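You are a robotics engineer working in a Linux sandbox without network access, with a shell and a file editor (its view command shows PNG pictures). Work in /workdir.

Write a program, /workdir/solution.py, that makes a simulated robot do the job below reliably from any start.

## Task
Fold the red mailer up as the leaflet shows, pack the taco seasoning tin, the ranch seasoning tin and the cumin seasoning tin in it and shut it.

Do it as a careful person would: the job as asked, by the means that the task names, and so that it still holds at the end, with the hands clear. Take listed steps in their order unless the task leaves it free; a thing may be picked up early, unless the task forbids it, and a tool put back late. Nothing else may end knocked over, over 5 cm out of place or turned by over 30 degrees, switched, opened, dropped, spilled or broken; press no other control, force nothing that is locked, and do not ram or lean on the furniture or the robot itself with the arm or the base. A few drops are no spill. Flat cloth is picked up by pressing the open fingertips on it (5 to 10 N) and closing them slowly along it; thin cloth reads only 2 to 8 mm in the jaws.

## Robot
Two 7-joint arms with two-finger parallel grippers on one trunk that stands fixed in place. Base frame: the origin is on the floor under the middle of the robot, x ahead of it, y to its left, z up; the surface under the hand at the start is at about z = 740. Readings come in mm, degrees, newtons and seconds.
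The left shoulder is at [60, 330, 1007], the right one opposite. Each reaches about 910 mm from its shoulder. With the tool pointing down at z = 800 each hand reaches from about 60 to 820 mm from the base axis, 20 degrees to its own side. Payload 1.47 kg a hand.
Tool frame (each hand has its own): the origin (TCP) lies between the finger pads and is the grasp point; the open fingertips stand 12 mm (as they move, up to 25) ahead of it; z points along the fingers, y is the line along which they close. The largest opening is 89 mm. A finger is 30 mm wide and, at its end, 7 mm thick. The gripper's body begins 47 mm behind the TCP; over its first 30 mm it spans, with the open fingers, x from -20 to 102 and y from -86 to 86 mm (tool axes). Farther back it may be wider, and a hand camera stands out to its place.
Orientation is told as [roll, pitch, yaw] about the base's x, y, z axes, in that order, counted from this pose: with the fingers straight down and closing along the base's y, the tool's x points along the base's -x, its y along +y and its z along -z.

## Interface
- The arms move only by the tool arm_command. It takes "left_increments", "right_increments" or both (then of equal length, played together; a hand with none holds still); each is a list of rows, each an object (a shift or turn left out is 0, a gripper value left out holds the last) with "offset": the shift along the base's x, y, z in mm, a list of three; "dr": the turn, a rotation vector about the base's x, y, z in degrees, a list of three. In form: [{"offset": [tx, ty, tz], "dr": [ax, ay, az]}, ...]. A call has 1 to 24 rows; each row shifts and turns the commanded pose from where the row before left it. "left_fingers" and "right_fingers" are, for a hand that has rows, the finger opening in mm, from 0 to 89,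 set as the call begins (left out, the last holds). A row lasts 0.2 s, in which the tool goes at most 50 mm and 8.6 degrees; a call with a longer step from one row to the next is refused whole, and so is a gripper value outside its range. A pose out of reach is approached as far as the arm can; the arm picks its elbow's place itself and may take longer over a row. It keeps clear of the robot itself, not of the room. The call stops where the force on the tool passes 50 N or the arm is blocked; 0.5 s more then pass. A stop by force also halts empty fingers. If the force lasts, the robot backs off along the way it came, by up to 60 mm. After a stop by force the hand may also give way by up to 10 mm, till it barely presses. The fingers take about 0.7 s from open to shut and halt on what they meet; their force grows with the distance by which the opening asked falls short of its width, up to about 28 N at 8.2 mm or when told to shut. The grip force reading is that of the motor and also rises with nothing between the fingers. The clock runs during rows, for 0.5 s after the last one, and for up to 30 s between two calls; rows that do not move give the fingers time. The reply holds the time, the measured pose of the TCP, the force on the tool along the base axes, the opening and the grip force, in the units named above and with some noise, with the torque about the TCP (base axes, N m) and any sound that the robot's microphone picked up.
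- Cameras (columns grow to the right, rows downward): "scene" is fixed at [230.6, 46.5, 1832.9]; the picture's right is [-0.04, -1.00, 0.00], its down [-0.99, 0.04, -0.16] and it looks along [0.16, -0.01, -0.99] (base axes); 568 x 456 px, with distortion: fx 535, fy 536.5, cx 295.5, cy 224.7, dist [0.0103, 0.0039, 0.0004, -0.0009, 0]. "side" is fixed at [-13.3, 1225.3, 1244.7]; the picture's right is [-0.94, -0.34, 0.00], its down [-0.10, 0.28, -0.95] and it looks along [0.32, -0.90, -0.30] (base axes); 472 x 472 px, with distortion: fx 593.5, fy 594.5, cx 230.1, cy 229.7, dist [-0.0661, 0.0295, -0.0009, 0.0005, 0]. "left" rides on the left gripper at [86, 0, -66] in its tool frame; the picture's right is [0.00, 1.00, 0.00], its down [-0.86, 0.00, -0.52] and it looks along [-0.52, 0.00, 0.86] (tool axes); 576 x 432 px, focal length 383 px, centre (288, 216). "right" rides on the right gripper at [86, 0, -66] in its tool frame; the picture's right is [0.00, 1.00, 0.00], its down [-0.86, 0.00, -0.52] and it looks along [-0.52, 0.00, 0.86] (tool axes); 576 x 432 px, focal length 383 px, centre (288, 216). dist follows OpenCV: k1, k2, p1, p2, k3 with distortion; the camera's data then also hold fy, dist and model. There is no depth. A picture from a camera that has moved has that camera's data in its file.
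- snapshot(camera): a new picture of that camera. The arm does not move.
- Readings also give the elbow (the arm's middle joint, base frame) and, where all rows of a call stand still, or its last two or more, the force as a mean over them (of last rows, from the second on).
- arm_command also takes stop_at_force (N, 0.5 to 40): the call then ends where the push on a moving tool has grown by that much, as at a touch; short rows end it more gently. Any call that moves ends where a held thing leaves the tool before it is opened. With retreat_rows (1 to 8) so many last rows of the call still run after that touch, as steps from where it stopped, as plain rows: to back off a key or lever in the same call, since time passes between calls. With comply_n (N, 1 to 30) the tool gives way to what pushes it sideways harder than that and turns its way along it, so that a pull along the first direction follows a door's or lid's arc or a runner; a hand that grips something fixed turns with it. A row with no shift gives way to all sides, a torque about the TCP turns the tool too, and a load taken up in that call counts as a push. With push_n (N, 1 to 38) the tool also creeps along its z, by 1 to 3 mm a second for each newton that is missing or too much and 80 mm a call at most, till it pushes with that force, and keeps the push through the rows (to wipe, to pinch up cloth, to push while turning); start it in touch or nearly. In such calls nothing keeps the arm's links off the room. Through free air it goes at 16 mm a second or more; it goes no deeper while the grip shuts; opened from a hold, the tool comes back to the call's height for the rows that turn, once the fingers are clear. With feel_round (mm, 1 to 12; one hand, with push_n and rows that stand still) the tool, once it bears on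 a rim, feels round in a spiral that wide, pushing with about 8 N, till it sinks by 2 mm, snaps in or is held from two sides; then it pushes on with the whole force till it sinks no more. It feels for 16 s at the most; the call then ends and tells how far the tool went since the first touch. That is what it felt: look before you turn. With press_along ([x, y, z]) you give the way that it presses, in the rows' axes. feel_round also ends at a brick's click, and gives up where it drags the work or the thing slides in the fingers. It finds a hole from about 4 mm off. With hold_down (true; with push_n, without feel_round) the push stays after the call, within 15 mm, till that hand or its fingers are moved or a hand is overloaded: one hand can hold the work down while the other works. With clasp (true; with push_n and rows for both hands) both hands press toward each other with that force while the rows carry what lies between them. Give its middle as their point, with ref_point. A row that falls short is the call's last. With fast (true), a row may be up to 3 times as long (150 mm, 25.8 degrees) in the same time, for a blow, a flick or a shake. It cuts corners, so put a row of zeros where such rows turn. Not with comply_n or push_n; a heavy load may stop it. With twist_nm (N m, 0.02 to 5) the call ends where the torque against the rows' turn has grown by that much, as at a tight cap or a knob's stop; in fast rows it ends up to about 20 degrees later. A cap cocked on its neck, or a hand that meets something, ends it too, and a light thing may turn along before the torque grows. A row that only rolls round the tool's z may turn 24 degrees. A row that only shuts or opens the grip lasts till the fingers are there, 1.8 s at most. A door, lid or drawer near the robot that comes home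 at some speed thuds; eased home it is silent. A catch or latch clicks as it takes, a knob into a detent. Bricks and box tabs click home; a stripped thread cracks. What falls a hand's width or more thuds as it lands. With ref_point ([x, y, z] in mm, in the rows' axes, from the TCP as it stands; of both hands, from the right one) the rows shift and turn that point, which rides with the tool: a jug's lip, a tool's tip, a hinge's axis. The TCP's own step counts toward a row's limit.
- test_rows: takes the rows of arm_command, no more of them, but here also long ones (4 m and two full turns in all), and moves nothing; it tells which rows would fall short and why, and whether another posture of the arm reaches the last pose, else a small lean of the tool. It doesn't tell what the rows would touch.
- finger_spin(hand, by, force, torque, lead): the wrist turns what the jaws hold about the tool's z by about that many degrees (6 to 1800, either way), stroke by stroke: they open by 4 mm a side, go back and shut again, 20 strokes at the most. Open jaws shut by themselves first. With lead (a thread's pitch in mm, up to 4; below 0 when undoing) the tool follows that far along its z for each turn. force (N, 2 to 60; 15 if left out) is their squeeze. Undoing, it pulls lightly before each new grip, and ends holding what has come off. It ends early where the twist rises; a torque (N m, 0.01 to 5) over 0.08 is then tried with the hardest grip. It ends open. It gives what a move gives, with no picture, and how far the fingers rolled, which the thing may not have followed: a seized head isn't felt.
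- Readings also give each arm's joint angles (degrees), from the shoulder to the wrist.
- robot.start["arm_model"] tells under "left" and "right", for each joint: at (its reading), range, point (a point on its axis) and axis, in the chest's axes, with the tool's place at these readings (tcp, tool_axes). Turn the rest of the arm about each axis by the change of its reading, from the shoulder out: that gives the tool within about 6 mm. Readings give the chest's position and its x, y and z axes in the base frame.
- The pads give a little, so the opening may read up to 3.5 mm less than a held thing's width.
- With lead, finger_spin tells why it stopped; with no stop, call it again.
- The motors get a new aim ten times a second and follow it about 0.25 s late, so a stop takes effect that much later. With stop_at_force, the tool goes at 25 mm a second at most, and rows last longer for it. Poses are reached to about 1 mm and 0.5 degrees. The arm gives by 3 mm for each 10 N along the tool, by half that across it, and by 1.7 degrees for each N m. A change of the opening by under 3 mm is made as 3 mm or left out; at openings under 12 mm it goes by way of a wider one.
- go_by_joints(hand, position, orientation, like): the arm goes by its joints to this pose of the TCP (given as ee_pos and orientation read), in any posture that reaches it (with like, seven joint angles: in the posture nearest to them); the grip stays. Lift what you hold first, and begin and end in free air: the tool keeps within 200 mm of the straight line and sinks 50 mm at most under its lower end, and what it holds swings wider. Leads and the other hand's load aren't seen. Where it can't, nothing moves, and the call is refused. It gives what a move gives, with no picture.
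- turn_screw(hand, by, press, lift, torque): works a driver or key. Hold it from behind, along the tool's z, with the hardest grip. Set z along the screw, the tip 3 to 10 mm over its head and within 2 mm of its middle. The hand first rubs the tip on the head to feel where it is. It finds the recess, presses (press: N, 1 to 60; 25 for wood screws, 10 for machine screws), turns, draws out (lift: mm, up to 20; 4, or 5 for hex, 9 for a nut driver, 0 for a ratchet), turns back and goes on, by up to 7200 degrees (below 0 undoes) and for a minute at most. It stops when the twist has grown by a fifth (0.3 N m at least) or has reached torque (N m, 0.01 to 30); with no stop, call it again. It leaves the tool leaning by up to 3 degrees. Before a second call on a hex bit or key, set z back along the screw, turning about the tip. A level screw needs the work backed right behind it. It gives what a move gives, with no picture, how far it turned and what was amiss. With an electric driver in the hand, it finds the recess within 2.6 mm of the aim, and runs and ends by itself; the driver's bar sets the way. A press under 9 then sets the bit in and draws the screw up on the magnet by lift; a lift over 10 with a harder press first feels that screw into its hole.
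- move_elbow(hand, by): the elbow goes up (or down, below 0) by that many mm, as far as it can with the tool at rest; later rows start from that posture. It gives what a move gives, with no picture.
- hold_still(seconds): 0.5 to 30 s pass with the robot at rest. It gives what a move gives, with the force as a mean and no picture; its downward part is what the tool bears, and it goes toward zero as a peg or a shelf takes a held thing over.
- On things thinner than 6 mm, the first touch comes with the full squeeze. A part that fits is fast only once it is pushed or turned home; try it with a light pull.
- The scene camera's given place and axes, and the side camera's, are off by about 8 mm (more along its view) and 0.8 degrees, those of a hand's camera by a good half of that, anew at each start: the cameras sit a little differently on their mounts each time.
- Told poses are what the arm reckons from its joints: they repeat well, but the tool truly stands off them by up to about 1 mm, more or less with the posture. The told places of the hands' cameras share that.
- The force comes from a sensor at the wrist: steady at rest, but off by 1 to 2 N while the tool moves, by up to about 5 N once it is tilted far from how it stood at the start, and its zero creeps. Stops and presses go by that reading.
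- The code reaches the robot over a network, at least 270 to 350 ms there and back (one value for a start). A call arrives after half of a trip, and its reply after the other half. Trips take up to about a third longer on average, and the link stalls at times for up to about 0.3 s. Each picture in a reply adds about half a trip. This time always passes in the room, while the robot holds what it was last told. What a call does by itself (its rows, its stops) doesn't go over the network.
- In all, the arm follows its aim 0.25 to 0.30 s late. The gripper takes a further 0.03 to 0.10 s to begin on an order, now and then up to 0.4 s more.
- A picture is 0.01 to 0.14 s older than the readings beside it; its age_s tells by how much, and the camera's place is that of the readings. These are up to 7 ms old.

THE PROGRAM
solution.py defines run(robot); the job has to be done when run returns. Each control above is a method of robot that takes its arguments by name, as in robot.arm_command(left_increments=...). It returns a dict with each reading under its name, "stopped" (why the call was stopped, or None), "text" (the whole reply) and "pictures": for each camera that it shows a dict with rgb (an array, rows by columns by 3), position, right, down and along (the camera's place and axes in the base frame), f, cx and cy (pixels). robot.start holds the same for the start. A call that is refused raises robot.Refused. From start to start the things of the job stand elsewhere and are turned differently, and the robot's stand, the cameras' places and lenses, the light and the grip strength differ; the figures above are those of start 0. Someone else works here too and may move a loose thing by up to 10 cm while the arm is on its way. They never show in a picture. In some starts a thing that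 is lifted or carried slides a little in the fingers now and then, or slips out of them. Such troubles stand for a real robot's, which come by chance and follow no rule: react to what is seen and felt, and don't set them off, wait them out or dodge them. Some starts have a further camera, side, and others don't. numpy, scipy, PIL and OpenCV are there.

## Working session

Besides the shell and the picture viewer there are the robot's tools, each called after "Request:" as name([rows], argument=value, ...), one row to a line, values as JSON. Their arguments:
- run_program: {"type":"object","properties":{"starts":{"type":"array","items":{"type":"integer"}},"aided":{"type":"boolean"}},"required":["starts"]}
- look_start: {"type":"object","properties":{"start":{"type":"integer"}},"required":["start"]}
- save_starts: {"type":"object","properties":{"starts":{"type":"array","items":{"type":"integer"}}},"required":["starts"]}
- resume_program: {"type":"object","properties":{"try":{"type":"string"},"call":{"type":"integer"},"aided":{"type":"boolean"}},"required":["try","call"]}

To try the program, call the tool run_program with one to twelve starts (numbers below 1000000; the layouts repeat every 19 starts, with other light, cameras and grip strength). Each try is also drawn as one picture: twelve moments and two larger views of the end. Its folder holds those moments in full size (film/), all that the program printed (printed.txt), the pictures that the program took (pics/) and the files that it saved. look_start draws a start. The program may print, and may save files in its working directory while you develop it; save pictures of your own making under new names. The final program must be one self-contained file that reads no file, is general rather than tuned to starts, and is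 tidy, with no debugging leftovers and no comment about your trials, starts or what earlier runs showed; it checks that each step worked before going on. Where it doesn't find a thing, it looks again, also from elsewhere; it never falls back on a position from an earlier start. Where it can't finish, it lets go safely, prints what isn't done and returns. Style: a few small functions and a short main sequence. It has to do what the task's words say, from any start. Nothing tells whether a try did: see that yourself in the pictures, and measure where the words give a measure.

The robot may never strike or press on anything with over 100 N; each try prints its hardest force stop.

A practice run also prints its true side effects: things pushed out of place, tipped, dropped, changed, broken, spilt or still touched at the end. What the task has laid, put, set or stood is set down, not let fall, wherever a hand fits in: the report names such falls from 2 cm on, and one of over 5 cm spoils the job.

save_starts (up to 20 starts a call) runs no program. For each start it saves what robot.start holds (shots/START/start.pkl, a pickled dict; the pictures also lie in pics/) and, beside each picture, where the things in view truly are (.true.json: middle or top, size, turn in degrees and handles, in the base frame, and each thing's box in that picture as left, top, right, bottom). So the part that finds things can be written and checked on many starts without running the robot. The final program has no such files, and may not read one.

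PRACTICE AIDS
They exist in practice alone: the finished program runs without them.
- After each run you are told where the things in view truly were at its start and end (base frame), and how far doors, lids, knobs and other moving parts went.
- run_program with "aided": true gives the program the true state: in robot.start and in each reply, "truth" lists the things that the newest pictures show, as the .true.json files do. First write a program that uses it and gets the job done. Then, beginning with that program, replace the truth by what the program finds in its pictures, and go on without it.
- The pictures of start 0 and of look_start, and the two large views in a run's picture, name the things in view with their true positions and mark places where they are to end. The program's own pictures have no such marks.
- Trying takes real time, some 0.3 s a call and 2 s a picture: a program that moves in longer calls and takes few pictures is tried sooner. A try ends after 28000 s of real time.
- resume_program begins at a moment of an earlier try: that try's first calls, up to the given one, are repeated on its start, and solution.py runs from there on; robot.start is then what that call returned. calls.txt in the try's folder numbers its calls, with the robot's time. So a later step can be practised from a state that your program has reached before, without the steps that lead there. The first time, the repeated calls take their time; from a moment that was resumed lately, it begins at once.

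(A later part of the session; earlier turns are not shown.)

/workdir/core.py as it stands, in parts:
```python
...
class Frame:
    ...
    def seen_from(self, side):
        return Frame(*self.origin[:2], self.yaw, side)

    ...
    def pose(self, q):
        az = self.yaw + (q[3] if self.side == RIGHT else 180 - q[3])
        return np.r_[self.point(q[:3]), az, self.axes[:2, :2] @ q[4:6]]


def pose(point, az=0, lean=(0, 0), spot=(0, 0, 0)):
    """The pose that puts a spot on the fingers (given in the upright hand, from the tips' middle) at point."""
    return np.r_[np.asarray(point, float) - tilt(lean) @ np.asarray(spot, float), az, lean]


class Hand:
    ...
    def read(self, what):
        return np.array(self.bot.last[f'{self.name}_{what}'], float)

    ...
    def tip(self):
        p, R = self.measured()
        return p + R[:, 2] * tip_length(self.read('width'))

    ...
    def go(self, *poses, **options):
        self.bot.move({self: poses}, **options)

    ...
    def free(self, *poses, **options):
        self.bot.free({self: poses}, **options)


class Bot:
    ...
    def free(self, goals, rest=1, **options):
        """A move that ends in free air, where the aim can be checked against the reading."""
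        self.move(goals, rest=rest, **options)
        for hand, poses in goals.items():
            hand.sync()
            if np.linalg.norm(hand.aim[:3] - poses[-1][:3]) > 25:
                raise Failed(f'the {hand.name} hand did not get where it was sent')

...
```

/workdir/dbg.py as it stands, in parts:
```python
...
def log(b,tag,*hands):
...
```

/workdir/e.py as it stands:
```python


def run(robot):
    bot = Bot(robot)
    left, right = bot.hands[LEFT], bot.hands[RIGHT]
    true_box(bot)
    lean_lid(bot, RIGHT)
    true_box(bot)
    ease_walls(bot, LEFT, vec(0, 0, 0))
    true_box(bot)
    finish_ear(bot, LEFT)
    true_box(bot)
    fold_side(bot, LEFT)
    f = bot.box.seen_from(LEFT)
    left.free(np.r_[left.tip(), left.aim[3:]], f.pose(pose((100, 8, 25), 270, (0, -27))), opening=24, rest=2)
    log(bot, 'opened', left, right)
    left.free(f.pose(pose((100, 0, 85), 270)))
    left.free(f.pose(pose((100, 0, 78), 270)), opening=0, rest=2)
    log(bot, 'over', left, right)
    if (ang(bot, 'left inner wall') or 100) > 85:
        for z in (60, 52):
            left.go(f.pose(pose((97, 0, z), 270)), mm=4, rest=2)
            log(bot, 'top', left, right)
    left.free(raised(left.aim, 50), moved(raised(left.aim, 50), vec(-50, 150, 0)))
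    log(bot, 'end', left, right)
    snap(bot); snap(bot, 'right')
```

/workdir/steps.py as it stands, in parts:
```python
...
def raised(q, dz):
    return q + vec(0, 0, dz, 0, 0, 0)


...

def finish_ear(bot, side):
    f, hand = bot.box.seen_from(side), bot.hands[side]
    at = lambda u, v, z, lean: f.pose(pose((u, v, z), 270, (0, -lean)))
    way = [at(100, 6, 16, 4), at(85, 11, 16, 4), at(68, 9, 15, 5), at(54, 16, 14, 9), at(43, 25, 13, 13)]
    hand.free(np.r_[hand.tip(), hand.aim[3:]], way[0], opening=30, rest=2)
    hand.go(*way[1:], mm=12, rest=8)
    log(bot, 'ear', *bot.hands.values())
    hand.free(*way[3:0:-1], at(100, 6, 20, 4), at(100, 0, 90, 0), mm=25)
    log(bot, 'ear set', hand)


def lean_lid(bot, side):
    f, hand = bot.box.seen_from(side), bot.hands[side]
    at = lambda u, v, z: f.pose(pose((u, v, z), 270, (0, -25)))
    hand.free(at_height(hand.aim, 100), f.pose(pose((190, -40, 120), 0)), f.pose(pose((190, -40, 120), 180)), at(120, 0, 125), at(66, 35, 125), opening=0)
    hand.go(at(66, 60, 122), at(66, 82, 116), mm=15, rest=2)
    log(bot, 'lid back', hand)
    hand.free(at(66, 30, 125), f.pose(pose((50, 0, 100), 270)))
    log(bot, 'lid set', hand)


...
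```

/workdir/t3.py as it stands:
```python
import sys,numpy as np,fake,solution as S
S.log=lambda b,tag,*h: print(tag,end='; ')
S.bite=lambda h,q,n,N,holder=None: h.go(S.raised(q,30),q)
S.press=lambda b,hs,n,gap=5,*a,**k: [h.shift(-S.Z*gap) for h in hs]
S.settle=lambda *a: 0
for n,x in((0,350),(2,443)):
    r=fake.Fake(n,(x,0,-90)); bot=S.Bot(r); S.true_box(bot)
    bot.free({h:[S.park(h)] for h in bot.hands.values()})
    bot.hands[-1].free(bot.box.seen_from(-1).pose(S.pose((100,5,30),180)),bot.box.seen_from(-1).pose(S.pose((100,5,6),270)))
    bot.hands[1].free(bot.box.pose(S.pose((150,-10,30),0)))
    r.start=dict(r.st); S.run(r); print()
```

```bash
cd /workdir; cat core.py; echo -----; cat dbg.py; cat mk.sh; cat m.sh; cat f.sh
```

```text
import re

import numpy as np
from scipy.spatial.transform import Rotation

LEFT, RIGHT = -1, 1
NAME = {LEFT: 'left', RIGHT: 'right'}
X, Y, Z = np.eye(3)
DOWN = np.diag([-1., 1, -1])
TABLE = 740.
STIFF = 2.          # N per mm by which a hand gives way


class Failed(Exception):
    pass


class Stopped(Failed):
    pass


def vec(*a):
    return np.array(a, float)


def unit(v):
    return np.asarray(v, float) / np.linalg.norm(v)


def turn(axis, deg):
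    return Rotation.from_rotvec(unit(axis) * deg, degrees=True).as_matrix()


def cs(deg):
    return np.cos(np.radians(deg)), np.sin(np.radians(deg))


def heading(v):
    return np.degrees(np.arctan2(v[1], v[0]))


def wrap(deg, low=-180):
    return (deg - low) % 360 + low


def steps(a, b, size):
    return np.linspace(a, b, 1 + max(1, int(np.ceil(abs(b - a) / size))))[1:]


def tilt(lean):
    return Rotation.from_rotvec([-lean[1], lean[0], 0], degrees=True).as_matrix()


def attitude(az, lean=(0, 0)):
    """Tool axes: fingers down, camera toward az, the hand's body leaning by lean."""
    return tilt(lean) @ turn(Z, az - 180) @ DOWN


def tip_length(opening):
    return np.sqrt(55 ** 2 - (opening / 2 - 9) ** 2) - 30


class Frame:
    """A frame on the table. A pose in it is [x, y, z of the fingertips' middle, az, lean x, lean y]."""

    def __init__(self, x, y, yaw, side=RIGHT):
        self.origin, self.yaw, self.side = vec(x, y, TABLE), yaw, side
        self.axes = turn(Z, yaw) @ np.diag([side, 1, 1])

    def seen_from(self, side):
        return Frame(*self.origin[:2], self.yaw, side)

    def point(self, p):
        return self.origin + np.asarray(p, float) @ self.axes.T

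    def local(self, p):
        return (np.asarray(p, float) - self.origin) @ self.axes

    def pose(self, q):
        az = self.yaw + (q[3] if self.side == RIGHT else 180 - q[3])
        return np.r_[self.point(q[:3]), az, self.axes[:2, :2] @ q[4:6]]


def pose(point, az=0, lean=(0, 0), spot=(0, 0, 0)):
    """The pose that puts a spot on the fingers (given in the upright hand, from the tips' middle) at point."""
    return np.r_[np.asarray(point, float) - tilt(lean) @ np.asarray(spot, float), az, lean]


class Hand:
    def __init__(self, bot, side):
        self.bot, self.side, self.name = bot, side, NAME[side]
        self.shoulder = vec(60, -330 * side, 1007)
        self.opening = self.read('width')
        self.sync()

    def read(self, what):
        return np.array(self.bot.last[f'{self.name}_{what}'], float)

    def measured(self):
        R = Rotation.from_euler('xyz', self.read('orientation'), degrees=True).as_matrix() @ DOWN
        return self.read('ee_pos'), R

    def tip(self):
        p, R = self.measured()
        return p + R[:, 2] * tip_length(self.read('width'))

    def force(self):
        return self.read('wrist_force')

    def wound(self, q):
        """q with its az counted within the wrist's range, which ends where the camera faces the shoulder."""
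        q = np.array(q, float)
        q[3] = wrap(q[3], heading(self.shoulder - q[:3]) % 360 - 360)
        return q

    def sync(self):
        self.sent = p, R = self.measured()
        up = -R[:, 2]
        lean = up[:2] / np.sinc(np.arccos(min(1, up[2])) / np.pi) * 180 / np.pi
        self.aim = self.wound(np.r_[p - up * tip_length(self.opening), heading(tilt(lean).T @ R[:, 0]), lean])

    def tcp(self, q):
        R = attitude(q[3], q[4:6])
        return q[:3] - R[:, 2] * tip_length(self.opening), R

    def row(self, q):
        (p0, R0), (p1, R1) = self.sent, self.tcp(q)
        self.sent, self.aim = (p1, R1), q
        return {'offset': (p1 - p0).tolist(), 'dr': Rotation.from_matrix(R1 @ R0.T).as_rotvec(degrees=True).tolist()}

    def path(self, poses, mm, deg=8.):
        out, q0, (p0, _) = [], self.aim, self.sent
        for q1 in map(self.wound, poses):
            p1 = self.tcp(q1)[0]
            angle = np.hypot(abs(q1[3] - q0[3]) * 1.03, np.linalg.norm(q1[4:] - q0[4:])) + .25 * min(abs(q1[3] - q0[3]), np.linalg.norm(q1[4:] - q0[4:]))
            n = int(np.ceil(max(np.linalg.norm(p1 - p0) / mm, angle / deg, .5)))
            out += [q0 + (q1 - q0) * (k + 1) / n for k in range(n)]
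            q0, p0 = q1, p1
        return out

    def go(self, *poses, **options):
        self.bot.move({self: poses}, **options)

    def shift(self, d, **options):
        self.go(self.aim + np.r_[d, 0, 0, 0], **options)

    def free(self, *poses, **options):
        self.bot.free({self: poses}, **options)


class Bot:
    def __init__(self, robot):
        self.robot, self.last = robot, robot.start
        self.hands = {side: Hand(self, side) for side in (LEFT, RIGHT)}
        self.box, self.slips = None, 0

    def move(self, goals, mm=40, opening=None, rest=0, **options):
        """Take the hands through their poses. A stop by force raises Stopped."""
        for hand in goals:
            hand.opening = hand.opening if opening is None else opening
        paths = {hand: hand.path(poses, mm) for hand, poses in goals.items()}
        first, n = 0, max(map(len, paths.values())) + rest
        while first < n:
            call, count = dict(options), min(24, n - first)
            for hand, path in paths.items():
                call[hand.name + '_increments'] = [hand.row(path[min(k, len(path) - 1)]) for k in range(first, first + count)]
                if opening is not None:
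                    call[hand.name + '_fingers'] = float(opening)
            self.last = self.robot.arm_command(**call)
            self.note()
            why = self.last['stopped']
            if why:
                for hand in paths:
                    hand.sync()
                self.slips += 1
                if 'held thing' not in why or self.slips > 5:
                    self.slips = 0
                    raise Stopped(why)
                row = re.search(r'row (\d+)', why)
                first += int(row[1]) - 1 if row else 0
                return self.move({hand: path[min(first, len(path) - 1):] for hand, path in paths.items()}, mm, opening, rest, **options)
            first += count
        self.slips = 0

    def free(self, goals, rest=1, **options):
        """A move that ends in free air, where the aim can be checked against the reading."""
        self.move(goals, rest=rest, **options)
        for hand, poses in goals.items():
            hand.sync()
            if np.linalg.norm(hand.aim[:3] - poses[-1][:3]) > 25:
                raise Failed(f'the {hand.name} hand did not get where it was sent')

    def note(self):
        pass
-----


# ---- debugging aids
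import time
T0=time.time(); CALLS=[0]
SHORT={'back wall':'B','front wall':'F','lid':'Lid','tuck flap':'T','outer wall':'o','wall top':'t','inner wall':'i','back ear':'be','front ear':'fe','lid wing':'w'}
def _note(s):
    CALLS[0]+=1
    x=[l for l in s.last['text'].split('\n') if l and 'joints allow' not in l and not l.startswith(('t:','left_','right_','chest','truth'))]
    x=[l for l in x if not l.startswith('stops so far')]
    x+=[f'{k}={v}' for k,v in s.last.items() if k not in s.robot.start and k!='truth' and 'mean force' not in k and 'joints allow' not in k and not k.startswith('stop') and 'reach' not in k]
    if x: print('   TEXT',' | '.join(x)[:230])
    s.tr={t['name']:t for t in s.last.get('truth',[])} or getattr(s,'tr',{})
Bot.note=_note
def truth(b):
    if not hasattr(b,'tr'): b.tr={t['name']:t for t in b.last.get('truth',[])}
    return b.tr
def snap(b,c='scene'):
    r=b.robot.snapshot(camera=c); CALLS[0]+=1
    if 'truth' in r: b.tr={t['name']:t for t in r['truth']}
    return r['pictures'][c]
def log(b,tag,*hands):
    f=lambda v:'('+','.join('%.1f'%x for x in v)+')'; o=[]; B=b.box
    for n,t in sorted(truth(b).items()):
        if 'now' in t and abs(t['now'])>1:
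            n=n[11:]; p=''
            for k in('left ','right '):
                if n.startswith(k): p=k[0].upper(); n=n[len(k):]
            o.append(f"{p}{SHORT[n]}={t['now']:.0f}")
    if B and 'red mailer back wall' not in truth(b): o.append('B~%.0f'%back_angle(b))
    for k in('left','right'):
        w=truth(b).get(f'red mailer {k} inner wall')
        if B and w and w['now']>5 and 'handles' in w:
            d=B.local(w['handles'][0])-B.local(w['pivot']); o.append('%ssum~%.0f@%.0f'%(k[0].upper(),heading((d[0]*(1 if k=='right' else -1),d[2]))%360,B.local(w['pivot'])[2]))
    m=truth(b).get('red mailer')
    if m and B:
        d=B.local(m['centre'])-Z
        if abs(d).max()>1.5 or abs(wrap(m['yaw']-B.yaw))>.6 or m['tilt']: o.append('box%s/%.0f/t%s'%(np.round(d).astype(int),wrap(m['yaw']-B.yaw),m['tilt']))
    for h in b.hands.values():
        q=h.read('joint angles')
        if abs(q[6])>160 or abs(q[5])<15 or q[3]>172 or abs(q[4])>160: o.append(h.name[0]+'q'+str(q.round().astype(int).tolist()))
    print(CALLS[0],'%.0fs'%b.last['t'],tag,*[f"{h.name[0].upper()}{f(B.local(h.tip()))}F{f(h.force()@B.axes)}" for h in hands],*o)
def true_box(b):
    m=truth(b)['red mailer']; b.box=Frame(*m['centre'][:2],m['yaw'])
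def ang(b,n): return truth(b).get('red mailer '+n,{}).get('now')
def back_angle(b):
    T=truth(b)
    if 'red mailer back wall' in T: return T['red mailer back wall']['now']
    for n in ('lid','left lid wing','right lid wing','tuck flap'):
        if 'red mailer '+n in T:
            p=b.box.local(T['red mailer '+n]['centre']); return heading((p[1]-61.5,p[2]-1.5))
    return 70.
#!/bin/bash
cd /workdir; cat core.py dbg.py steps.py "$@" > solution.py; python3 -m py_compile solution.py
#!/bin/bash
# m.sh [cols] [scale] [pattern] [run]: mosaic of the program's own pictures in the last run
d=${4:-$(ls -d runs/* | tail -1)}
python3 -c "
from tools import *
import glob,re
p=[x for x in sorted(glob.glob('$d/pics/*.png')) if '/000_' not in x and re.search('${3:-.}',x.split('/')[-1])]
print([x.split('/')[-1][:-4] for x in p]); mosaic(p,'v/a.png',${1:-3},${2:-0.8})"
for a in "0 (350,0,-90)" "2 (443,0,-90)"; do python3 fake.py $a | sed 's/   TEXT/\nTEXT/g' | grep -v "^$" | cut -c1-${1:-170}; echo; done
```

Request:
resume_program(try="030_start11", call=69, aided=true)

```text
start 11: the program ran to its end; ended at 320 s after 59 calls; force stops 0; side effects: kit box is still touched; kit box right front ear is still touched; kit box right back ear is still touched; kit box right side is still touched; picture: runs/043_start11/film.png
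truly, at the start (base frame, mm): red mailer middle [448.0, 17.0, 741.0], turned -97.0 degrees; taco seasoning tin middle [744.0, 251.0, 757.0], turned -36.0 degrees; red mailer inside top [452.0, 16.0, 743.0], turned -97.0 degrees; ranch seasoning tin middle [614.0, 229.0, 757.0], turned -119.0 degrees; cumin seasoning tin middle [521.0, -308.0, 757.0], turned 75.0 degrees; red mailer right wall top middle [427.0, -152.0, 741.0], turned to 0.0 degrees (shut 90.0, open 0.0); red mailer right inner wall middle [423.0, -186.0, 741.0], turned to 0.0 degrees (shut 90.0, open 0.0); red mailer right outer wall middle [431.0, -117.0, 741.0], turned to 0.0 degrees (shut 90.0, open 0.0); red mailer right back ear middle [523.0, -121.0, 741.0], turned to 0.0 degrees (shut 90.0, open 0.0); red mailer right front ear middle [341.0, -99.0, 741.0], turned to -0.0 degrees (shut 90.0, open 0.0); red mailer right lid wing middle [618.0, -120.0, 741.0], turned to 0.0 degrees (shut 90.0, open 0.0); red mailer back wall middle [540.0, 6.0, 741.0], turned to -0.0 degrees (shut 90.0, open 0.0); red mailer front wall middle [355.0, 28.0, 741.0], turned to 0.0 degrees (shut 90.0, open 0.0); red mailer lid middle [631.0, -5.0, 741.0], turned to -0.0 degrees (shut 90.0, open 0.0); red mailer left outer wall middle [464.0, 151.0, 741.0], turned to 0.0 degrees (shut 90.0, open 0.0); red mailer left back ear middle [554.0, 132.0, 741.0], turned to 0.0 degrees (shut 90.0, open 0.0)
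truly, at the end (base frame, mm): red mailer middle [441.0, 1.0, 742.0], turned -90.0 degrees; taco seasoning tin middle [744.0, 251.0, 757.0], turned -36.0 degrees; red mailer inside top [445.0, 1.0, 743.0], turned -90.0 degrees; ranch seasoning tin middle [614.0, 229.0, 757.0], turned -119.0 degrees; cumin seasoning tin middle [521.0, -308.0, 757.0], turned 75.0 degrees; red mailer right back ear middle [475.0, -98.0, 772.0], turned to 90.6 degrees (shut 90.0, open 0.0); red mailer right front ear middle [407.0, -98.0, 772.0], turned to 90.6 degrees (shut 90.0, open 0.0); red mailer right outer wall middle [441.0, -134.0, 742.0], turned to 0.2 degrees (shut 90.0, open 0.0); red mailer right wall top middle [441.0, -169.0, 742.0], turned to 0.1 degrees (shut 90.0, open 0.0); red mailer right inner wall middle [441.0, -203.0, 742.0], turned to -0.0 degrees (shut 90.0, open 0.0); red mailer back wall middle [503.0, 1.0, 773.0], turned to 89.5 degrees (shut 90.0, open 0.0); red mailer front wall middle [379.0, 1.0, 773.0], turned to 89.9 degrees (shut 90.0, open 0.0); red mailer right lid wing middle [517.0, -114.0, 864.0], turned to -1.2 degrees (shut 90.0, open 0.0); red mailer left inner wall middle [440.0, 204.0, 752.0], turned to 13.6 degrees (shut 90.0, open 0.0); red mailer left wall top middle [441.0, 171.0, 742.0], turned to 3.4 degrees (shut 90.0, open 0.0); red mailer lid middle [516.0, 1.0, 863.0], turned to -11.8 degrees (shut 90.0, open 0.0)
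truly, parts that move: red mailer right wall top turns from 90 (shut) to 0 (open) degrees: 0 at the start, 0 to 0.1 on the way, 0.1 at the end; red mailer right inner wall turns from 90 (shut) to 0 (open) degrees: 0 at the start, 0 to 0 on the way, -0 at the end; red mailer right outer wall turns from 90 (shut) to 0 (open) degrees: 0 at the start, 0 to 1.3 on the way, 0.2 at the end; red mailer right back ear turns from 90 (shut) to 0 (open) degrees: 0 at the start, 0 to 91.7 on the way, 90.6 at the end; red mailer right front ear turns from 90 (shut) to 0 (open) degrees: -0 at the start, -0 to 92.7 on the way, 90.6 at the end; red mailer right lid wing turns from 90 (shut) to 0 (open) degrees: 0 at the start, -1.2 to 0 on the way, -1.2 at the end; red mailer back wall turns from 90 (shut) to 0 (open) degrees: -0 at the start, -0 to 92.2 on the way, 89.5 at the end; red mailer front wall turns from 90 (shut) to 0 (open) degrees: 0 at the start, 0 to 92.2 on the way, 89.9 at the end
1,0.2) R(99.4,2.4,2.8)F(2.3,-1.0,21.4) F=90 Lbe=85 Lfe=83 Li=14 Lt=3 Rbe=91 Rfe=91 B~84 Lsum~17@2
42 292s roll 25.9 L(-95.6,-7.6,24.7)F(0.1,0.1,0.1) R(99.4,2.4,2.8)F(2.4,-1.0,21.4) F=90 Lbe=85 Lfe=85 Li=14 Lt=3 Rbe=91 Rfe=91 B~84 Lsum~17@2
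43 294s roll 3.1 L(-99.0,-7.3,24.1)F(-1.0,0.7,0.0) R(99.4,2.4,2.8)F(2.4,-1.3,21.2) F=90 Lbe=90 Lfe=90 Li=14 Lt=3 Rbe=91 Rfe=91 B~84 Lsum~17@2
44 296s roll 14.7 L(-98.7,8.4,14.0)F(0.1,-0.0,0.3) R(99.4,2.6,2.8)F(2.6,-1.8,22.2) B=90 F=90 Lbe=85 Lfe=86 Li=14 Lt=3 Rbe=91 Rfe=91 Lsum~17@2 lq[53, 13, -25, 143, -80, 8, -72]
45 297s roll 14.7 L(-98.3,8.1,10.2)F(-1.3,-1.7,4.9) R(99.5,2.6,2.8)F(2.4,-1.1,20.9) B=90 F=90 Lbe=85 Lfe=86 Li=14 Lt=3 Rbe=91 Rfe=91 Lsum~17@2 lq[53, 14, -25, 143, -82, 7, -70]
46 298s roll 14.7 L(-98.0,7.9,9.6)F(-1.7,-3.9,21.5) R(99.5,2.6,2.7)F(2.0,-0.4,20.5) B=90 F=90 Lbe=86 Lfe=87 Li=14 Lt=3 Rbe=91 Rfe=91 Lsum~17@2 lq[53, 14, -25, 142, -82, 6, -70]
47 300s roll 3.1 L(-98.5,8.1,9.7)F(-2.2,-4.3,24.4) R(99.5,2.6,2.7)F(1.5,0.8,19.0) B=90 F=90 Lbe=91 Lfe=92 Li=14 Lt=3 Rbe=91 Rfe=91 Lsum~17@2 lq[53, 14, -25, 143, -79, 7, -72]
48 302s roll 15.0 L(-97.8,8.4,9.6)F(0.3,-0.7,20.0) R(99.5,2.6,2.8)F(2.1,-0.5,20.8) B=90 F=90 Lbe=86 Lfe=92 Li=14 Lt=3 Rbe=91 Rfe=91 Lsum~17@2 lq[53, 14, -25, 142, -81, 7, -71]
49 304s roll 15.0 L(-97.8,8.3,9.3)F(0.3,-1.7,36.0) R(99.4,2.6,2.7)F(2.2,-0.4,20.6) B=90 F=90 Lbe=86 Lfe=92 Li=14 Lt=3 Rbe=91 Rfe=91 Lsum~17@2 lq[53, 14, -26, 142, -81, 6, -70]
50 306s roll 3.1 L(-98.8,8.5,9.5)F(-2.5,-2.9,39.6) R(99.5,2.6,2.7)F(1.9,0.3,20.0) B=90 F=90 Lbe=91 Lfe=91 Li=14 Lt=3 Rbe=91 Rfe=91 Lsum~17@2 lq[53, 14, -26, 142, -80, 7, -71]
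51 308s roll 14.7 L(-97.5,8.0,9.3)F(-2.2,-2.8,34.8) R(99.1,2.5,2.7)F(0.8,-0.0,19.5) B=90 F=90 Lbe=87 Lfe=92 Li=14 Lt=3 Rbe=91 Rfe=91 Lsum~17@2 lq[54, 14, -26, 142, -83, 6, -69]
52 310s opened L(-100.4,7.9,25.3)F(0.2,-0.4,0.6) R(99.1,2.6,2.8)F(1.2,-0.7,21.0) B=90 Lbe=85 Lfe=86 Li=14 Lt=3 Rbe=91 Rfe=91 Lsum~17@2 lq[53, 10, -24, 144, -75, 9, -78]
54 313s over L(-99.9,-0.4,77.4)F(0.2,-0.0,0.3) R(99.1,2.6,2.8)F(1.2,-1.1,20.6) B=90 F=90 Lbe=85 Lfe=86 Lt=3 Rbe=91 Rfe=91
55 315s top L(-96.9,0.7,60.6)F(0.2,-0.1,0.2) R(99.1,2.6,2.8)F(1.0,-1.0,20.5) B=90 F=90 Lbe=85 Lfe=86 Lt=3 Rbe=91 Rfe=91
56 317s top L(-97.2,-0.0,52.3)F(0.1,-0.0,0.2) R(99.1,2.6,2.8)F(1.2,-1.3,20.8) B=90 F=90 Lbe=84 Lfe=86 Lt=3 Rbe=91 Rfe=91
57 319s end L(-247.3,-49.7,102.7)F(0.3,-0.1,0.1) R(99.1,2.6,2.8)F(0.9,-0.6,20.6) B=90 F=90 Lfe=86 Li=14 Lt=3 Lid=-12 Rbe=91 Rfe=91 Lsum~17@2 lq[29, -16, -15, 151, -6, 45, -162]
```

```bash
cd /workdir; cut -c1-200 $(ls -d runs/*|tail -1)/printed.txt | head -48
```

```text
3 210s lid back R(65.4,80.6,115.9)F(-1.5,-3.6,0.3) B=92 F=92 Lbe=89 Lfe=89 Lid=-31 Rbe=79 T=1 box[1 3 0]/2/t0
4 213s lid set R(49.5,-0.2,100.3)F(-0.4,0.5,-0.4) B=92 F=92 Lbe=89 Lfe=89 Lid=-12 Rbe=79 Rfe=93 box[1 3 1]/1/t0
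8 220s press R(18.5,-0.3,2.8)F(0.6,0.6,25.4) B=92 F=92 Lbe=89 Lfe=89 Rbe=79 Rfe=93
9 221s settle L(-101.6,3.3,3.8)F(2.6,5.4,2.0) R(18.5,-0.3,2.8)F(1.0,0.4,25.9) B=92 F=92 Lbe=88 Lfe=88 Rbe=79 Rfe=93
10 222s settle L(-101.9,3.3,3.8)F(0.4,1.2,3.8) R(18.5,-0.3,2.8)F(0.8,0.4,25.6) B=92 F=92 Lbe=88 Lfe=88 Rbe=79 Rfe=93
11 224s eased L(-102.1,3.4,5.1)F(1.4,3.7,-3.8) R(18.4,-0.3,2.8)F(0.8,0.1,25.9) B=90 F=90 Lbe=88 Lfe=87 Rbe=79 Rfe=93
12 225s eased L(-102.4,2.9,6.2)F(1.7,4.2,-4.6) R(18.4,-0.4,2.8)F(0.9,-0.1,26.0) B=89 F=89 Lbe=88 Lfe=87 Rbe=79 Rfe=93
16 233s straddled L(-101.1,4.0,6.2)F(-0.2,0.4,4.0) R(99.1,0.4,3.2)F(0.2,-0.3,2.5) B=89 F=89 Lbe=88 Lfe=88 Rbe=82 Rfe=93 rq[58, 18, -26, 133, 15, 31, -160]
17 235s pinched L(-101.1,4.0,6.1)F(-0.4,0.5,4.3) R(99.6,0.9,3.3)F(0.2,0.1,3.0) B=90 Lbe=88 Lfe=88 Rbe=91 Rfe=91
18 237s settle L(-101.3,3.9,5.9)F(-0.3,1.4,3.0) R(99.5,0.8,3.1)F(4.4,-7.8,22.6) B=90 Lbe=88 Lfe=88 Rbe=91 Rfe=91
19 238s settle L(-101.2,3.9,5.8)F(-0.1,1.1,4.1) R(99.4,0.8,3.1)F(-0.0,-0.9,14.6) B=90 Lbe=88 Lfe=88 Rbe=91 Rfe=91 rq[57, 18, -25, 134, 16, 30, -160]
20 239s settle L(-101.2,3.9,5.8)F(-0.1,1.5,3.3) R(99.5,0.8,3.0)F(2.3,-1.9,21.5) B=90 Lbe=88 Lfe=88 Rbe=91 Rfe=91
22 245s ear L(-42.9,25.0,13.2)F(-0.2,-0.7,0.1) R(99.3,1.8,3.0)F(2.3,-1.9,21.2) B=90 F=90 Lbe=154 Lfe=86 Lid=-12 Rbe=91 Rfe=91
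23 248s ear set L(-99.7,-0.1,89.6)F(0.1,-0.1,0.1) B=90 F=90 Lbe=85 Lfe=68 Lid=-12 Rbe=91 Rfe=91
27 257s push L(-248.9,-8.5,-0.2)F(-6.4,0.3,1.7) R(99.2,2.1,3.0)F(2.4,-1.9,21.1) B=90 F=90 Lbe=85 Lfe=68 Rbe=91 Rfe=91
28 258s push L(-248.8,-8.5,-0.2)F(-8.9,0.0,2.2) R(99.2,2.1,3.0)F(2.4,-1.8,21.3) B=90 F=90 Lbe=85 Lfe=68 Rbe=91 Rfe=91
29 259s push L(-248.8,-8.5,-0.2)F(-11.6,-0.1,2.6) R(99.3,2.1,3.0)F(2.4,-1.7,21.3) B=90 F=90 Lbe=85 Lfe=68 Rbe=91 Rfe=91
shift [ 1.03079320e+00 -2.28882069e-16  0.00000000e+00] [-6.06154583 -0.50014779 -0.45860292]
30 262s peeled L(-228.4,-8.0,41.5)F(-4.5,0.3,2.3) R(100.0,2.2,3.0)F(3.1,-1.8,21.2) B=90 F=90 Lbe=85 Lfe=68 Li=35 Lt=14 Rbe=91 Rfe=91 Lsum~49@3
31 264s rising L(-218.5,-8.0,49.3)F(-2.8,-0.1,1.1) R(100.0,2.2,3.0)F(3.3,-1.7,21.6) B=90 F=90 Lbe=85 Lfe=68 Li=44 Lo=1 Lt=14 Rbe=91 Rfe=91 Lsum~60@5
32 266s round L(-259.9,-7.8,6.2)F(0.1,-0.5,0.2) R(99.9,2.2,3.0)F(3.2,-1.9,21.4) B=90 F=90 Lfe=68 Li=18 Lid=-12 Rbe=91 Rfe=91 Lsum~18@1
33 269s lifted L(-214.1,-8.4,44.9)F(-1.5,-0.3,-0.9) R(99.8,2.2,2.8)F(3.2,-1.6,21.1) B=90 F=90 Lbe=85 Lfe=68 Li=35 Lo=8 Lt=9 Rbe=91 Rfe=91 Ro=1 Lsum~52@16 box[1 0 2]/0/t1 rq[57, 18, -25, 134, 16, 30, -
34 271s rising L(-128.1,-7.8,99.8)F(-0.1,0.0,-0.2) R(99.6,2.3,2.8)F(2.9,-1.8,22.0) B=90 F=90 Lbe=85 Lfe=68 Lt=3 Rbe=91 Rfe=91
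35 274s round L(-216.3,-8.6,13.5)F(-0.1,-0.4,0.6) R(99.7,2.3,2.8)F(3.1,-1.6,21.7) B=90 F=90 Lbe=85 Lfe=68 Li=3 Rbe=91 Rfe=91
36 278s up L(-115.4,-8.3,70.2)F(-0.2,-0.5,0.0) R(99.6,2.3,2.8)F(2.7,-1.0,20.8) B=90 Lbe=85 Lfe=68 Li=14 Lt=3 Rbe=91 Rfe=91 Lsum~16@2
37 280s crease -9.4 L(-89.3,-7.2,61.1)F(-0.3,-0.4,0.2) R(99.5,2.4,2.8)F(2.7,-1.5,21.4) B=90 F=90 Lbe=85 Lfe=68 Lt=3 Rbe=91 Rfe=91
38 284s crease -2.4 L(-87.4,-7.5,70.2)F(0.1,-0.1,-0.1) R(99.5,2.4,2.8)F(2.6,-1.2,21.5) B=90 F=90 Lbe=85 Lfe=68 Lid=-12 Rbe=91 Rfe=91
39 287s roll 75.9 L(-94.1,-7.7,54.0)F(0.1,0.1,0.0) R(99.5,2.4,2.8)F(2.6,-1.3,21.4) B=90 F=90 Lbe=85 Lfe=68 Lt=3 Rbe=91 Rfe=91
40 289s roll 52.1 L(-87.3,-7.4,38.4)F(0.1,-0.0,0.0) R(99.4,2.4,2.8)F(2.5,-1.2,21.5) B=90 F=90 Lbe=85 Lfe=83 Lt=3 Rbe=91 Rfe=91
41 290s roll 39.9 L(-93.3,-7.8,23.7)F(-0.1,0.1,0.2) R(99.4,2.4,2.8)F(2.3,-1.0,21.4) F=90 Lbe=85 Lfe=83 Li=14 Lt=3 Rbe=91 Rfe=91 B~84 Lsum~17@2
42 292s roll 25.9 L(-95.6,-7.6,24.7)F(0.1,0.1,0.1) R(99.4,2.4,2.8)F(2.4,-1.0,21.4) F=90 Lbe=85 Lfe=85 Li=14 Lt=3 Rbe=91 Rfe=91 B~84 Lsum~17@2
43 294s roll 3.1 L(-99.0,-7.3,24.1)F(-1.0,0.7,0.0) R(99.4,2.4,2.8)F(2.4,-1.3,21.2) F=90 Lbe=90 Lfe=90 Li=14 Lt=3 Rbe=91 Rfe=91 B~84 Lsum~17@2
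44 296s roll 14.7 L(-98.7,8.4,14.0)F(0.1,-0.0,0.3) R(99.4,2.6,2.8)F(2.6,-1.8,22.2) B=90 F=90 Lbe=85 Lfe=86 Li=14 Lt=3 Rbe=91 Rfe=91 Lsum~17@2 lq[53, 13, -25, 143, -80, 8, -72]
45 297s roll 14.7 L(-98.3,8.1,10.2)F(-1.3,-1.7,4.9) R(99.5,2.6,2.8)F(2.4,-1.1,20.9) B=90 F=90 Lbe=85 Lfe=86 Li=14 Lt=3 Rbe=91 Rfe=91 Lsum~17@2 lq[53, 14, -25, 143, -82, 7, -70]
46 298s roll 14.7 L(-98.0,7.9,9.6)F(-1.7,-3.9,21.5) R(99.5,2.6,2.7)F(2.0,-0.4,20.5) B=90 F=90 Lbe=86 Lfe=87 Li=14 Lt=3 Rbe=91 Rfe=91 Lsum~17@2 lq[53, 14, -25, 142, -82, 6, -70]
47 300s roll 3.1 L(-98.5,8.1,9.7)F(-2.2,-4.3,24.4) R(99.5,2.6,2.7)F(1.5,0.8,19.0) B=90 F=90 Lbe=91 Lfe=92 Li=14 Lt=3 Rbe=91 Rfe=91 Lsum~17@2 lq[53, 14, -25, 143, -79, 7, -72]
48 302s roll 15.0 L(-97.8,8.4,9.6)F(0.3,-0.7,20.0) R(99.5,2.6,2.8)F(2.1,-0.5,20.8) B=90 F=90 Lbe=86 Lfe=92 Li=14 Lt=3 Rbe=91 Rfe=91 Lsum~17@2 lq[53, 14, -25, 142, -81, 7, -71]
49 304s roll 15.0 L(-97.8,8.3,9.3)F(0.3,-1.7,36.0) R(99.4,2.6,2.7)F(2.2,-0.4,20.6) B=90 F=90 Lbe=86 Lfe=92 Li=14 Lt=3 Rbe=91 Rfe=91 Lsum~17@2 lq[53, 14, -26, 142, -81, 6, -70]
50 306s roll 3.1 L(-98.8,8.5,9.5)F(-2.5,-2.9,39.6) R(99.5,2.6,2.7)F(1.9,0.3,20.0) B=90 F=90 Lbe=91 Lfe=91 Li=14 Lt=3 Rbe=91 Rfe=91 Lsum~17@2 lq[53, 14, -26, 142, -80, 7, -71]
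51 308s roll 14.7 L(-97.5,8.0,9.3)F(-2.2,-2.8,34.8) R(99.1,2.5,2.7)F(0.8,-0.0,19.5) B=90 F=90 Lbe=87 Lfe=92 Li=14 Lt=3 Rbe=91 Rfe=91 Lsum~17@2 lq[54, 14, -26, 142, -83, 6, -69]
52 310s opened L(-100.4,7.9,25.3)F(0.2,-0.4,0.6) R(99.1,2.6,2.8)F(1.2,-0.7,21.0) B=90 Lbe=85 Lfe=86 Li=14 Lt=3 Rbe=91 Rfe=91 Lsum~17@2 lq[53, 10, -24, 144, -75, 9, -78]
54 313s over L(-99.9,-0.4,77.4)F(0.2,-0.0,0.3) R(99.1,2.6,2.8)F(1.2,-1.1,20.6) B=90 F=90 Lbe=85 Lfe=86 Lt=3 Rbe=91 Rfe=91
55 315s top L(-96.9,0.7,60.6)F(0.2,-0.1,0.2) R(99.1,2.6,2.8)F(1.0,-1.0,20.5) B=90 F=90 Lbe=85 Lfe=86 Lt=3 Rbe=91 Rfe=91
56 317s top L(-97.2,-0.0,52.3)F(0.1,-0.0,0.2) R(99.1,2.6,2.8)F(1.2,-1.3,20.8) B=90 F=90 Lbe=84 Lfe=86 Lt=3 Rbe=91 Rfe=91
57 319s end L(-247.3,-49.7,102.7)F(0.3,-0.1,0.1) R(99.1,2.6,2.8)F(0.9,-0.6,20.6) B=90 F=90 Lfe=86 Li=14 Lt=3 Lid=-12 Rbe=91 Rfe=91 Lsum~17@2 lq[29, -16, -15, 151, -6, 45, -162]
```

```bash
cd /workdir; python3 - <<'E'
s=open('steps.py').read()
a=s.index('def finish_ear'); b=s.index('def lean_lid')
s=s[:a]+'''def finish_ear(bot, side):
    f, hand = bot.box.seen_from(side), bot.hands[side]
    hand.free(np.r_[hand.tip(), hand.aim[3:]], raised(np.r_[hand.tip(), hand.aim[3:]], 10), opening=30, rest=2)
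    for end in (1, -1):
        at = lambda u, v, z, lean: f.pose(pose((u, v * end, z), 270, (0, -lean * end)))
        way = [at(100, 6, 16, 3), at(85, 11, 16, 4), at(68, 9, 15, 5), at(54, 16, 14, 9), at(43, 25, 13, 14), at(41, 30, 12, 17)]
        hand.go(*way, mm=14, rest=4)
        log(bot, 'ear', *bot.hands.values())
        hand.free(*way[3:0:-1], at(100, 3, 18, 0), *[at(100, 0, 90, 0)][:end < 0], mm=25)
        log(bot, 'ear set', hand)


'''+s[b:]
open('steps.py','w').write(s)
E
./mk.sh e.py; python3 t3.py | cut -c1-150 | tail -32
```

```text
lid back; lid set;    TEXT arms 119 [[133, 273, 1290], [295, 147, 1005], [355, 100, 908]] [[139, -246, 1281], [298, -74, 1020], [350, -18, 923]]
   TEXT arms 119 [[133, 273, 1290], [295, 147, 1005], [355, 100, 908]] [[141, -243, 1280], [298, -74, 1015], [350, -18, 918]]
   TEXT arms 118 [[130, 276, 1291], [295, 147, 1009], [355, 100, 912]] [[141, -243, 1280], [298, -74, 1015], [350, -18, 918]]
eased;    TEXT arms 118 [[131, 275, 1291], [295, 147, 1008], [355, 100, 911]] [[141, -243, 1280], [298, -74, 1015], [350, -18, 918]]
   TEXT arms 118 [[131, 275, 1291], [295, 147, 1008], [355, 100, 911]] [[103, -284, 1298], [298, -74, 1095], [350, -18, 998]]
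straddled; pinched; ear; ear set; ear; ear set; shift [-7.00000000e-01  1.55431223e-16  0.00000000e+00] [-7.00000000e-01 -1.55431223e-16  0.00000000e+
peeled; rising; round; lifted; rising; round; up; crease -9.3; crease -3.0; roll 76.0; roll 52.0; roll 40.0; roll 26.0; roll 0.0; roll 15.0; roll 15.0
lid back; lid set;    TEXT arms 119 [[184, 259, 1268], [383, 140, 1005], [448, 100, 908]] [[184, -229, 1258], [384, -66, 1020], [443, -18, 923]]
   TEXT arms 119 [[184, 259, 1268], [383, 140, 1005], [448, 100, 908]] [[186, -227, 1256], [384, -66, 1015], [443, -18, 918]]
   TEXT arms 118 [[181, 259, 1270], [383, 139, 1009], [448, 100, 912]] [[186, -227, 1256], [384, -66, 1015], [443, -18, 918]]
eased;    TEXT arms 118 [[181, 259, 1269], [383, 139, 1008], [448, 100, 911]] [[186, -227, 1256], [384, -66, 1015], [443, -18, 918]]
   TEXT arms 118 [[181, 259, 1269], [383, 139, 1008], [448, 100, 911]] [[153, -255, 1280], [384, -66, 1095], [443, -18, 998]]
straddled; pinched; ear; ear set; ear; ear set; shift [-7.00000000e-01  1.55431223e-16  0.00000000e+00] [-7.00000000e-01 -1.55431223e-16  0.00000000e+
peeled; rising; round; lifted; rising; round; up; crease -9.3; crease -3.0; roll 76.0; roll 52.0; roll 40.0; roll 26.0; roll 0.0;    TEXT left near li
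roll 15.0;    TEXT left near limit row 0 [440. 100. 770.] [ 32.  13.  -3. 142. -85.  12. -69.]
roll 15.0; roll 15.0; roll 15.0; roll 15.0; roll 15.0; roll 0.0; roll 15.0; roll 15.0; roll 15.0; roll 15.0; roll 15.0; roll 15.0; roll 0.0; roll 15.0
```

Request:
resume_program(try="030_start11", call=69, aided=true)

```text
start 11: the program ran to its end; ended at 322 s after 60 calls; force stops 1, the hardest at 50 N; side effects: kit box is still touched; kit box right front ear is still touched; kit box right back ear is still touched; kit box right side is still touched; picture: runs/044_start11/film.png
truly, at the start (base frame, mm): red mailer middle [448.0, 17.0, 741.0], turned -97.0 degrees; taco seasoning tin middle [744.0, 251.0, 757.0], turned -36.0 degrees; red mailer inside top [452.0, 16.0, 743.0], turned -97.0 degrees; ranch seasoning tin middle [614.0, 229.0, 757.0], turned -119.0 degrees; cumin seasoning tin middle [521.0, -308.0, 757.0], turned 75.0 degrees; red mailer right wall top middle [427.0, -152.0, 741.0], turned to 0.0 degrees (shut 90.0, open 0.0); red mailer right inner wall middle [423.0, -186.0, 741.0], turned to 0.0 degrees (shut 90.0, open 0.0); red mailer right outer wall middle [431.0, -117.0, 741.0], turned to 0.0 degrees (shut 90.0, open 0.0); red mailer right back ear middle [523.0, -121.0, 741.0], turned to 0.0 degrees (shut 90.0, open 0.0); red mailer right front ear middle [341.0, -99.0, 741.0], turned to -0.0 degrees (shut 90.0, open 0.0); red mailer right lid wing middle [618.0, -120.0, 741.0], turned to 0.0 degrees (shut 90.0, open 0.0); red mailer back wall middle [540.0, 6.0, 741.0], turned to -0.0 degrees (shut 90.0, open 0.0); red mailer front wall middle [355.0, 28.0, 741.0], turned to 0.0 degrees (shut 90.0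, open 0.0); red mailer lid middle [631.0, -5.0, 741.0], turned to -0.0 degrees (shut 90.0, open 0.0); red mailer left outer wall middle [464.0, 151.0, 741.0], turned to 0.0 degrees (shut 90.0, open 0.0); red mailer left back ear middle [554.0, 132.0, 741.0], turned to 0.0 degrees (shut 90.0, open 0.0)
truly, at the end (base frame, mm): red mailer middle [442.0, 1.0, 742.0], turned -90.0 degrees; taco seasoning tin middle [744.0, 251.0, 757.0], turned -36.0 degrees; red mailer inside top [446.0, 1.0, 743.0], turned -90.0 degrees; ranch seasoning tin middle [614.0, 229.0, 757.0], turned -119.0 degrees; cumin seasoning tin middle [521.0, -308.0, 757.0], turned 75.0 degrees; red mailer right back ear middle [476.0, -99.0, 772.0], turned to 90.5 degrees (shut 90.0, open 0.0); red mailer right front ear middle [408.0, -98.0, 772.0], turned to 90.5 degrees (shut 90.0, open 0.0); red mailer right outer wall middle [442.0, -134.0, 742.0], turned to 0.1 degrees (shut 90.0, open 0.0); red mailer right wall top middle [442.0, -169.0, 742.0], turned to 0.1 degrees (shut 90.0, open 0.0); red mailer right inner wall middle [442.0, -203.0, 742.0], turned to -0.0 degrees (shut 90.0, open 0.0); red mailer back wall middle [504.0, 1.0, 773.0], turned to 89.2 degrees (shut 90.0, open 0.0); red mailer front wall middle [381.0, 2.0, 773.0], turned to 89.3 degrees (shut 90.0, open 0.0); red mailer right lid wing middle [518.0, -115.0, 864.0], turned to -1.2 degrees (shut 90.0, open 0.0); red mailer left inner wall middle [443.0, 204.0, 751.0], turned to 14.5 degrees (shut 90.0, open 0.0); red mailer left wall top middle [443.0, 171.0, 742.0], turned to 2.4 degrees (shut 90.0, open 0.0); red mailer lid middle [518.0, 1.0, 863.0], turned to -11.8 degrees (shut 90.0, open 0.0)
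truly, parts that move: red mailer right wall top turns from 90 (shut) to 0 (open) degrees: 0 at the start, 0 to 0.1 on the way, 0.1 at the end; red mailer right inner wall turns from 90 (shut) to 0 (open) degrees: 0 at the start, 0 to 0 on the way, -0 at the end; red mailer right outer wall turns from 90 (shut) to 0 (open) degrees: 0 at the start, 0 to 1.5 on the way, 0.1 at the end; red mailer right back ear turns from 90 (shut) to 0 (open) degrees: 0 at the start, 0 to 91.7 on the way, 90.5 at the end; red mailer right front ear turns from 90 (shut) to 0 (open) degrees: -0 at the start, -0 to 92.7 on the way, 90.5 at the end; red mailer right lid wing turns from 90 (shut) to 0 (open) degrees: 0 at the start, -1.2 to 0 on the way, -1.2 at the end; red mailer back wall turns from 90 (shut) to 0 (open) degrees: -0 at the start, -0 to 92.2 on the way, 89.2 at the end; red mailer front wall turns from 90 (shut) to 0 (open) degrees: 0 at the start, 0 to 92.2 on the way, 89.3 at the end
4 Lsum~17@2
44 297s roll 3.1 L(-99.3,-7.7,24.1)F(-0.7,0.5,0.0) R(99.4,2.4,3.0)F(1.9,-1.3,21.1) F=90 Lbe=68 Lfe=90 Li=14 Lt=2 Rbe=91 Rfe=91 B~84 Lsum~17@2
45 299s roll 14.7 L(-98.2,8.2,14.5)F(0.1,-0.1,0.4) R(99.3,2.5,3.0)F(0.7,-1.2,20.5) B=90 F=90 Lbe=68 Lfe=86 Li=14 Lt=2 Rbe=91 Rfe=91 Lsum~17@2 lq[53, 13, -25, 143, -80, 8, -72]
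46 300s roll 14.7 L(-98.2,7.5,10.2)F(-1.6,-2.1,6.3) R(99.3,2.5,3.0)F(0.7,-0.8,20.2) B=90 F=90 Lbe=68 Lfe=87 Li=14 Lt=2 Rbe=91 Rfe=91 Lsum~16@2 lq[53, 14, -25, 143, -82, 7, -70]
47 301s roll 14.7 L(-97.6,7.1,9.5)F(-1.7,-3.9,21.4) R(99.3,2.5,2.9)F(0.6,-0.5,19.6) B=90 F=90 Lbe=68 Lfe=87 Li=14 Lt=2 Rbe=91 Rfe=91 Lsum~16@2 lq[53, 14, -25, 142, -82, 6, -70]
48 303s roll 3.1 L(-97.0,7.4,9.6)F(-0.7,-3.1,23.5) R(99.3,2.5,2.9)F(0.4,-0.1,19.2) B=90 F=90 Lbe=68 Lfe=93 Li=14 Lt=2 Rbe=91 Rfe=91 Lsum~16@2 lq[53, 14, -25, 142, -80, 7, -72]
49 305s roll 14.7 L(-97.0,7.7,9.5)F(0.9,-2.0,20.1) R(99.2,2.5,3.0)F(0.6,-0.4,19.7) B=90 F=90 Lbe=68 Lfe=92 Li=14 Lt=2 Rbe=91 Rfe=91 Lsum~16@2 lq[53, 14, -25, 142, -82, 6, -70]
50 306s roll 14.7 L(-96.9,7.7,9.3)F(0.2,-2.1,35.8) R(99.2,2.5,2.9)F(0.5,-0.2,19.5) B=90 F=90 Lbe=68 Lfe=92 Li=14 Lt=2 Rbe=91 Rfe=91 Lsum~16@2 lq[53, 14, -26, 142, -82, 6, -70]
   TEXT stopped in row 1 (left hand): the force on the tool passed its limit at 50 N (the readings are from after the stop); the commanded pose is now the measured one
51 308s roll 3.1 L(-99.1,6.5,9.8)F(0.2,-0.9,7.3) R(99.5,2.7,3.4)F(0.3,-1.5,3.5) B=89 F=89 Lbe=68 Lfe=91 Li=14 Lt=2 Rbe=90 Rfe=91 Lsum~17@2 lq[52, 14, -24, 143, -77, 7, -73]
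52 309s roll 14.7 L(-98.5,7.5,10.2)F(-0.7,-0.6,3.5) R(99.0,3.5,3.4)F(-0.1,-0.4,3.1) B=89 F=89 Lbe=68 Lfe=91 Li=14 Lt=2 Rbe=90 Rfe=91 Lsum~16@2 lq[53, 14, -25, 143, -81, 7, -69]
53 311s opened L(-99.0,9.6,24.0)F(0.3,-0.4,0.2) R(99.1,3.7,3.4)F(-0.0,-0.2,3.0) F=89 Lbe=64 Lfe=86 Li=14 Lt=2 Rbe=91 Rfe=90 B~82 Lsum~17@2 box[0 2 1]/0/t0 lq[53, 11, -25, 144, -78, 8, -74]
55 314s over L(-100.4,0.1,78.3)F(0.2,-0.0,0.1) R(99.0,3.6,3.4)F(0.0,0.0,3.1) B=89 F=89 Lbe=67 Lfe=86 Lt=2 Rbe=91 Rfe=90 box[0 2 1]/0/t0
56 317s top L(-97.2,0.2,59.7)F(-0.0,-0.1,0.3) R(99.0,3.6,3.4)F(0.1,-0.0,3.2) B=89 F=89 Lbe=67 Lfe=86 Lt=2 Rbe=90 Rfe=90 box[0 2 1]/0/t0
57 318s top L(-97.3,0.1,51.4)F(0.0,0.1,0.1) R(99.0,3.6,3.4)F(0.2,0.3,3.4) B=89 F=89 Lbe=67 Lfe=84 Lt=2 Rbe=90 Rfe=90 box[0 2 1]/0/t0
58 320s end L(-246.7,-49.8,101.3)F(0.2,-0.0,-0.1) R(99.1,3.4,3.4)F(0.2,0.4,3.3) B=89 F=89 Lfe=84 Li=14 Lt=2 Lid=-12 Rbe=90 Rfe=90 Lsum~17@2 lq[28, -16, -15, 152, -6, 45, -162]
```

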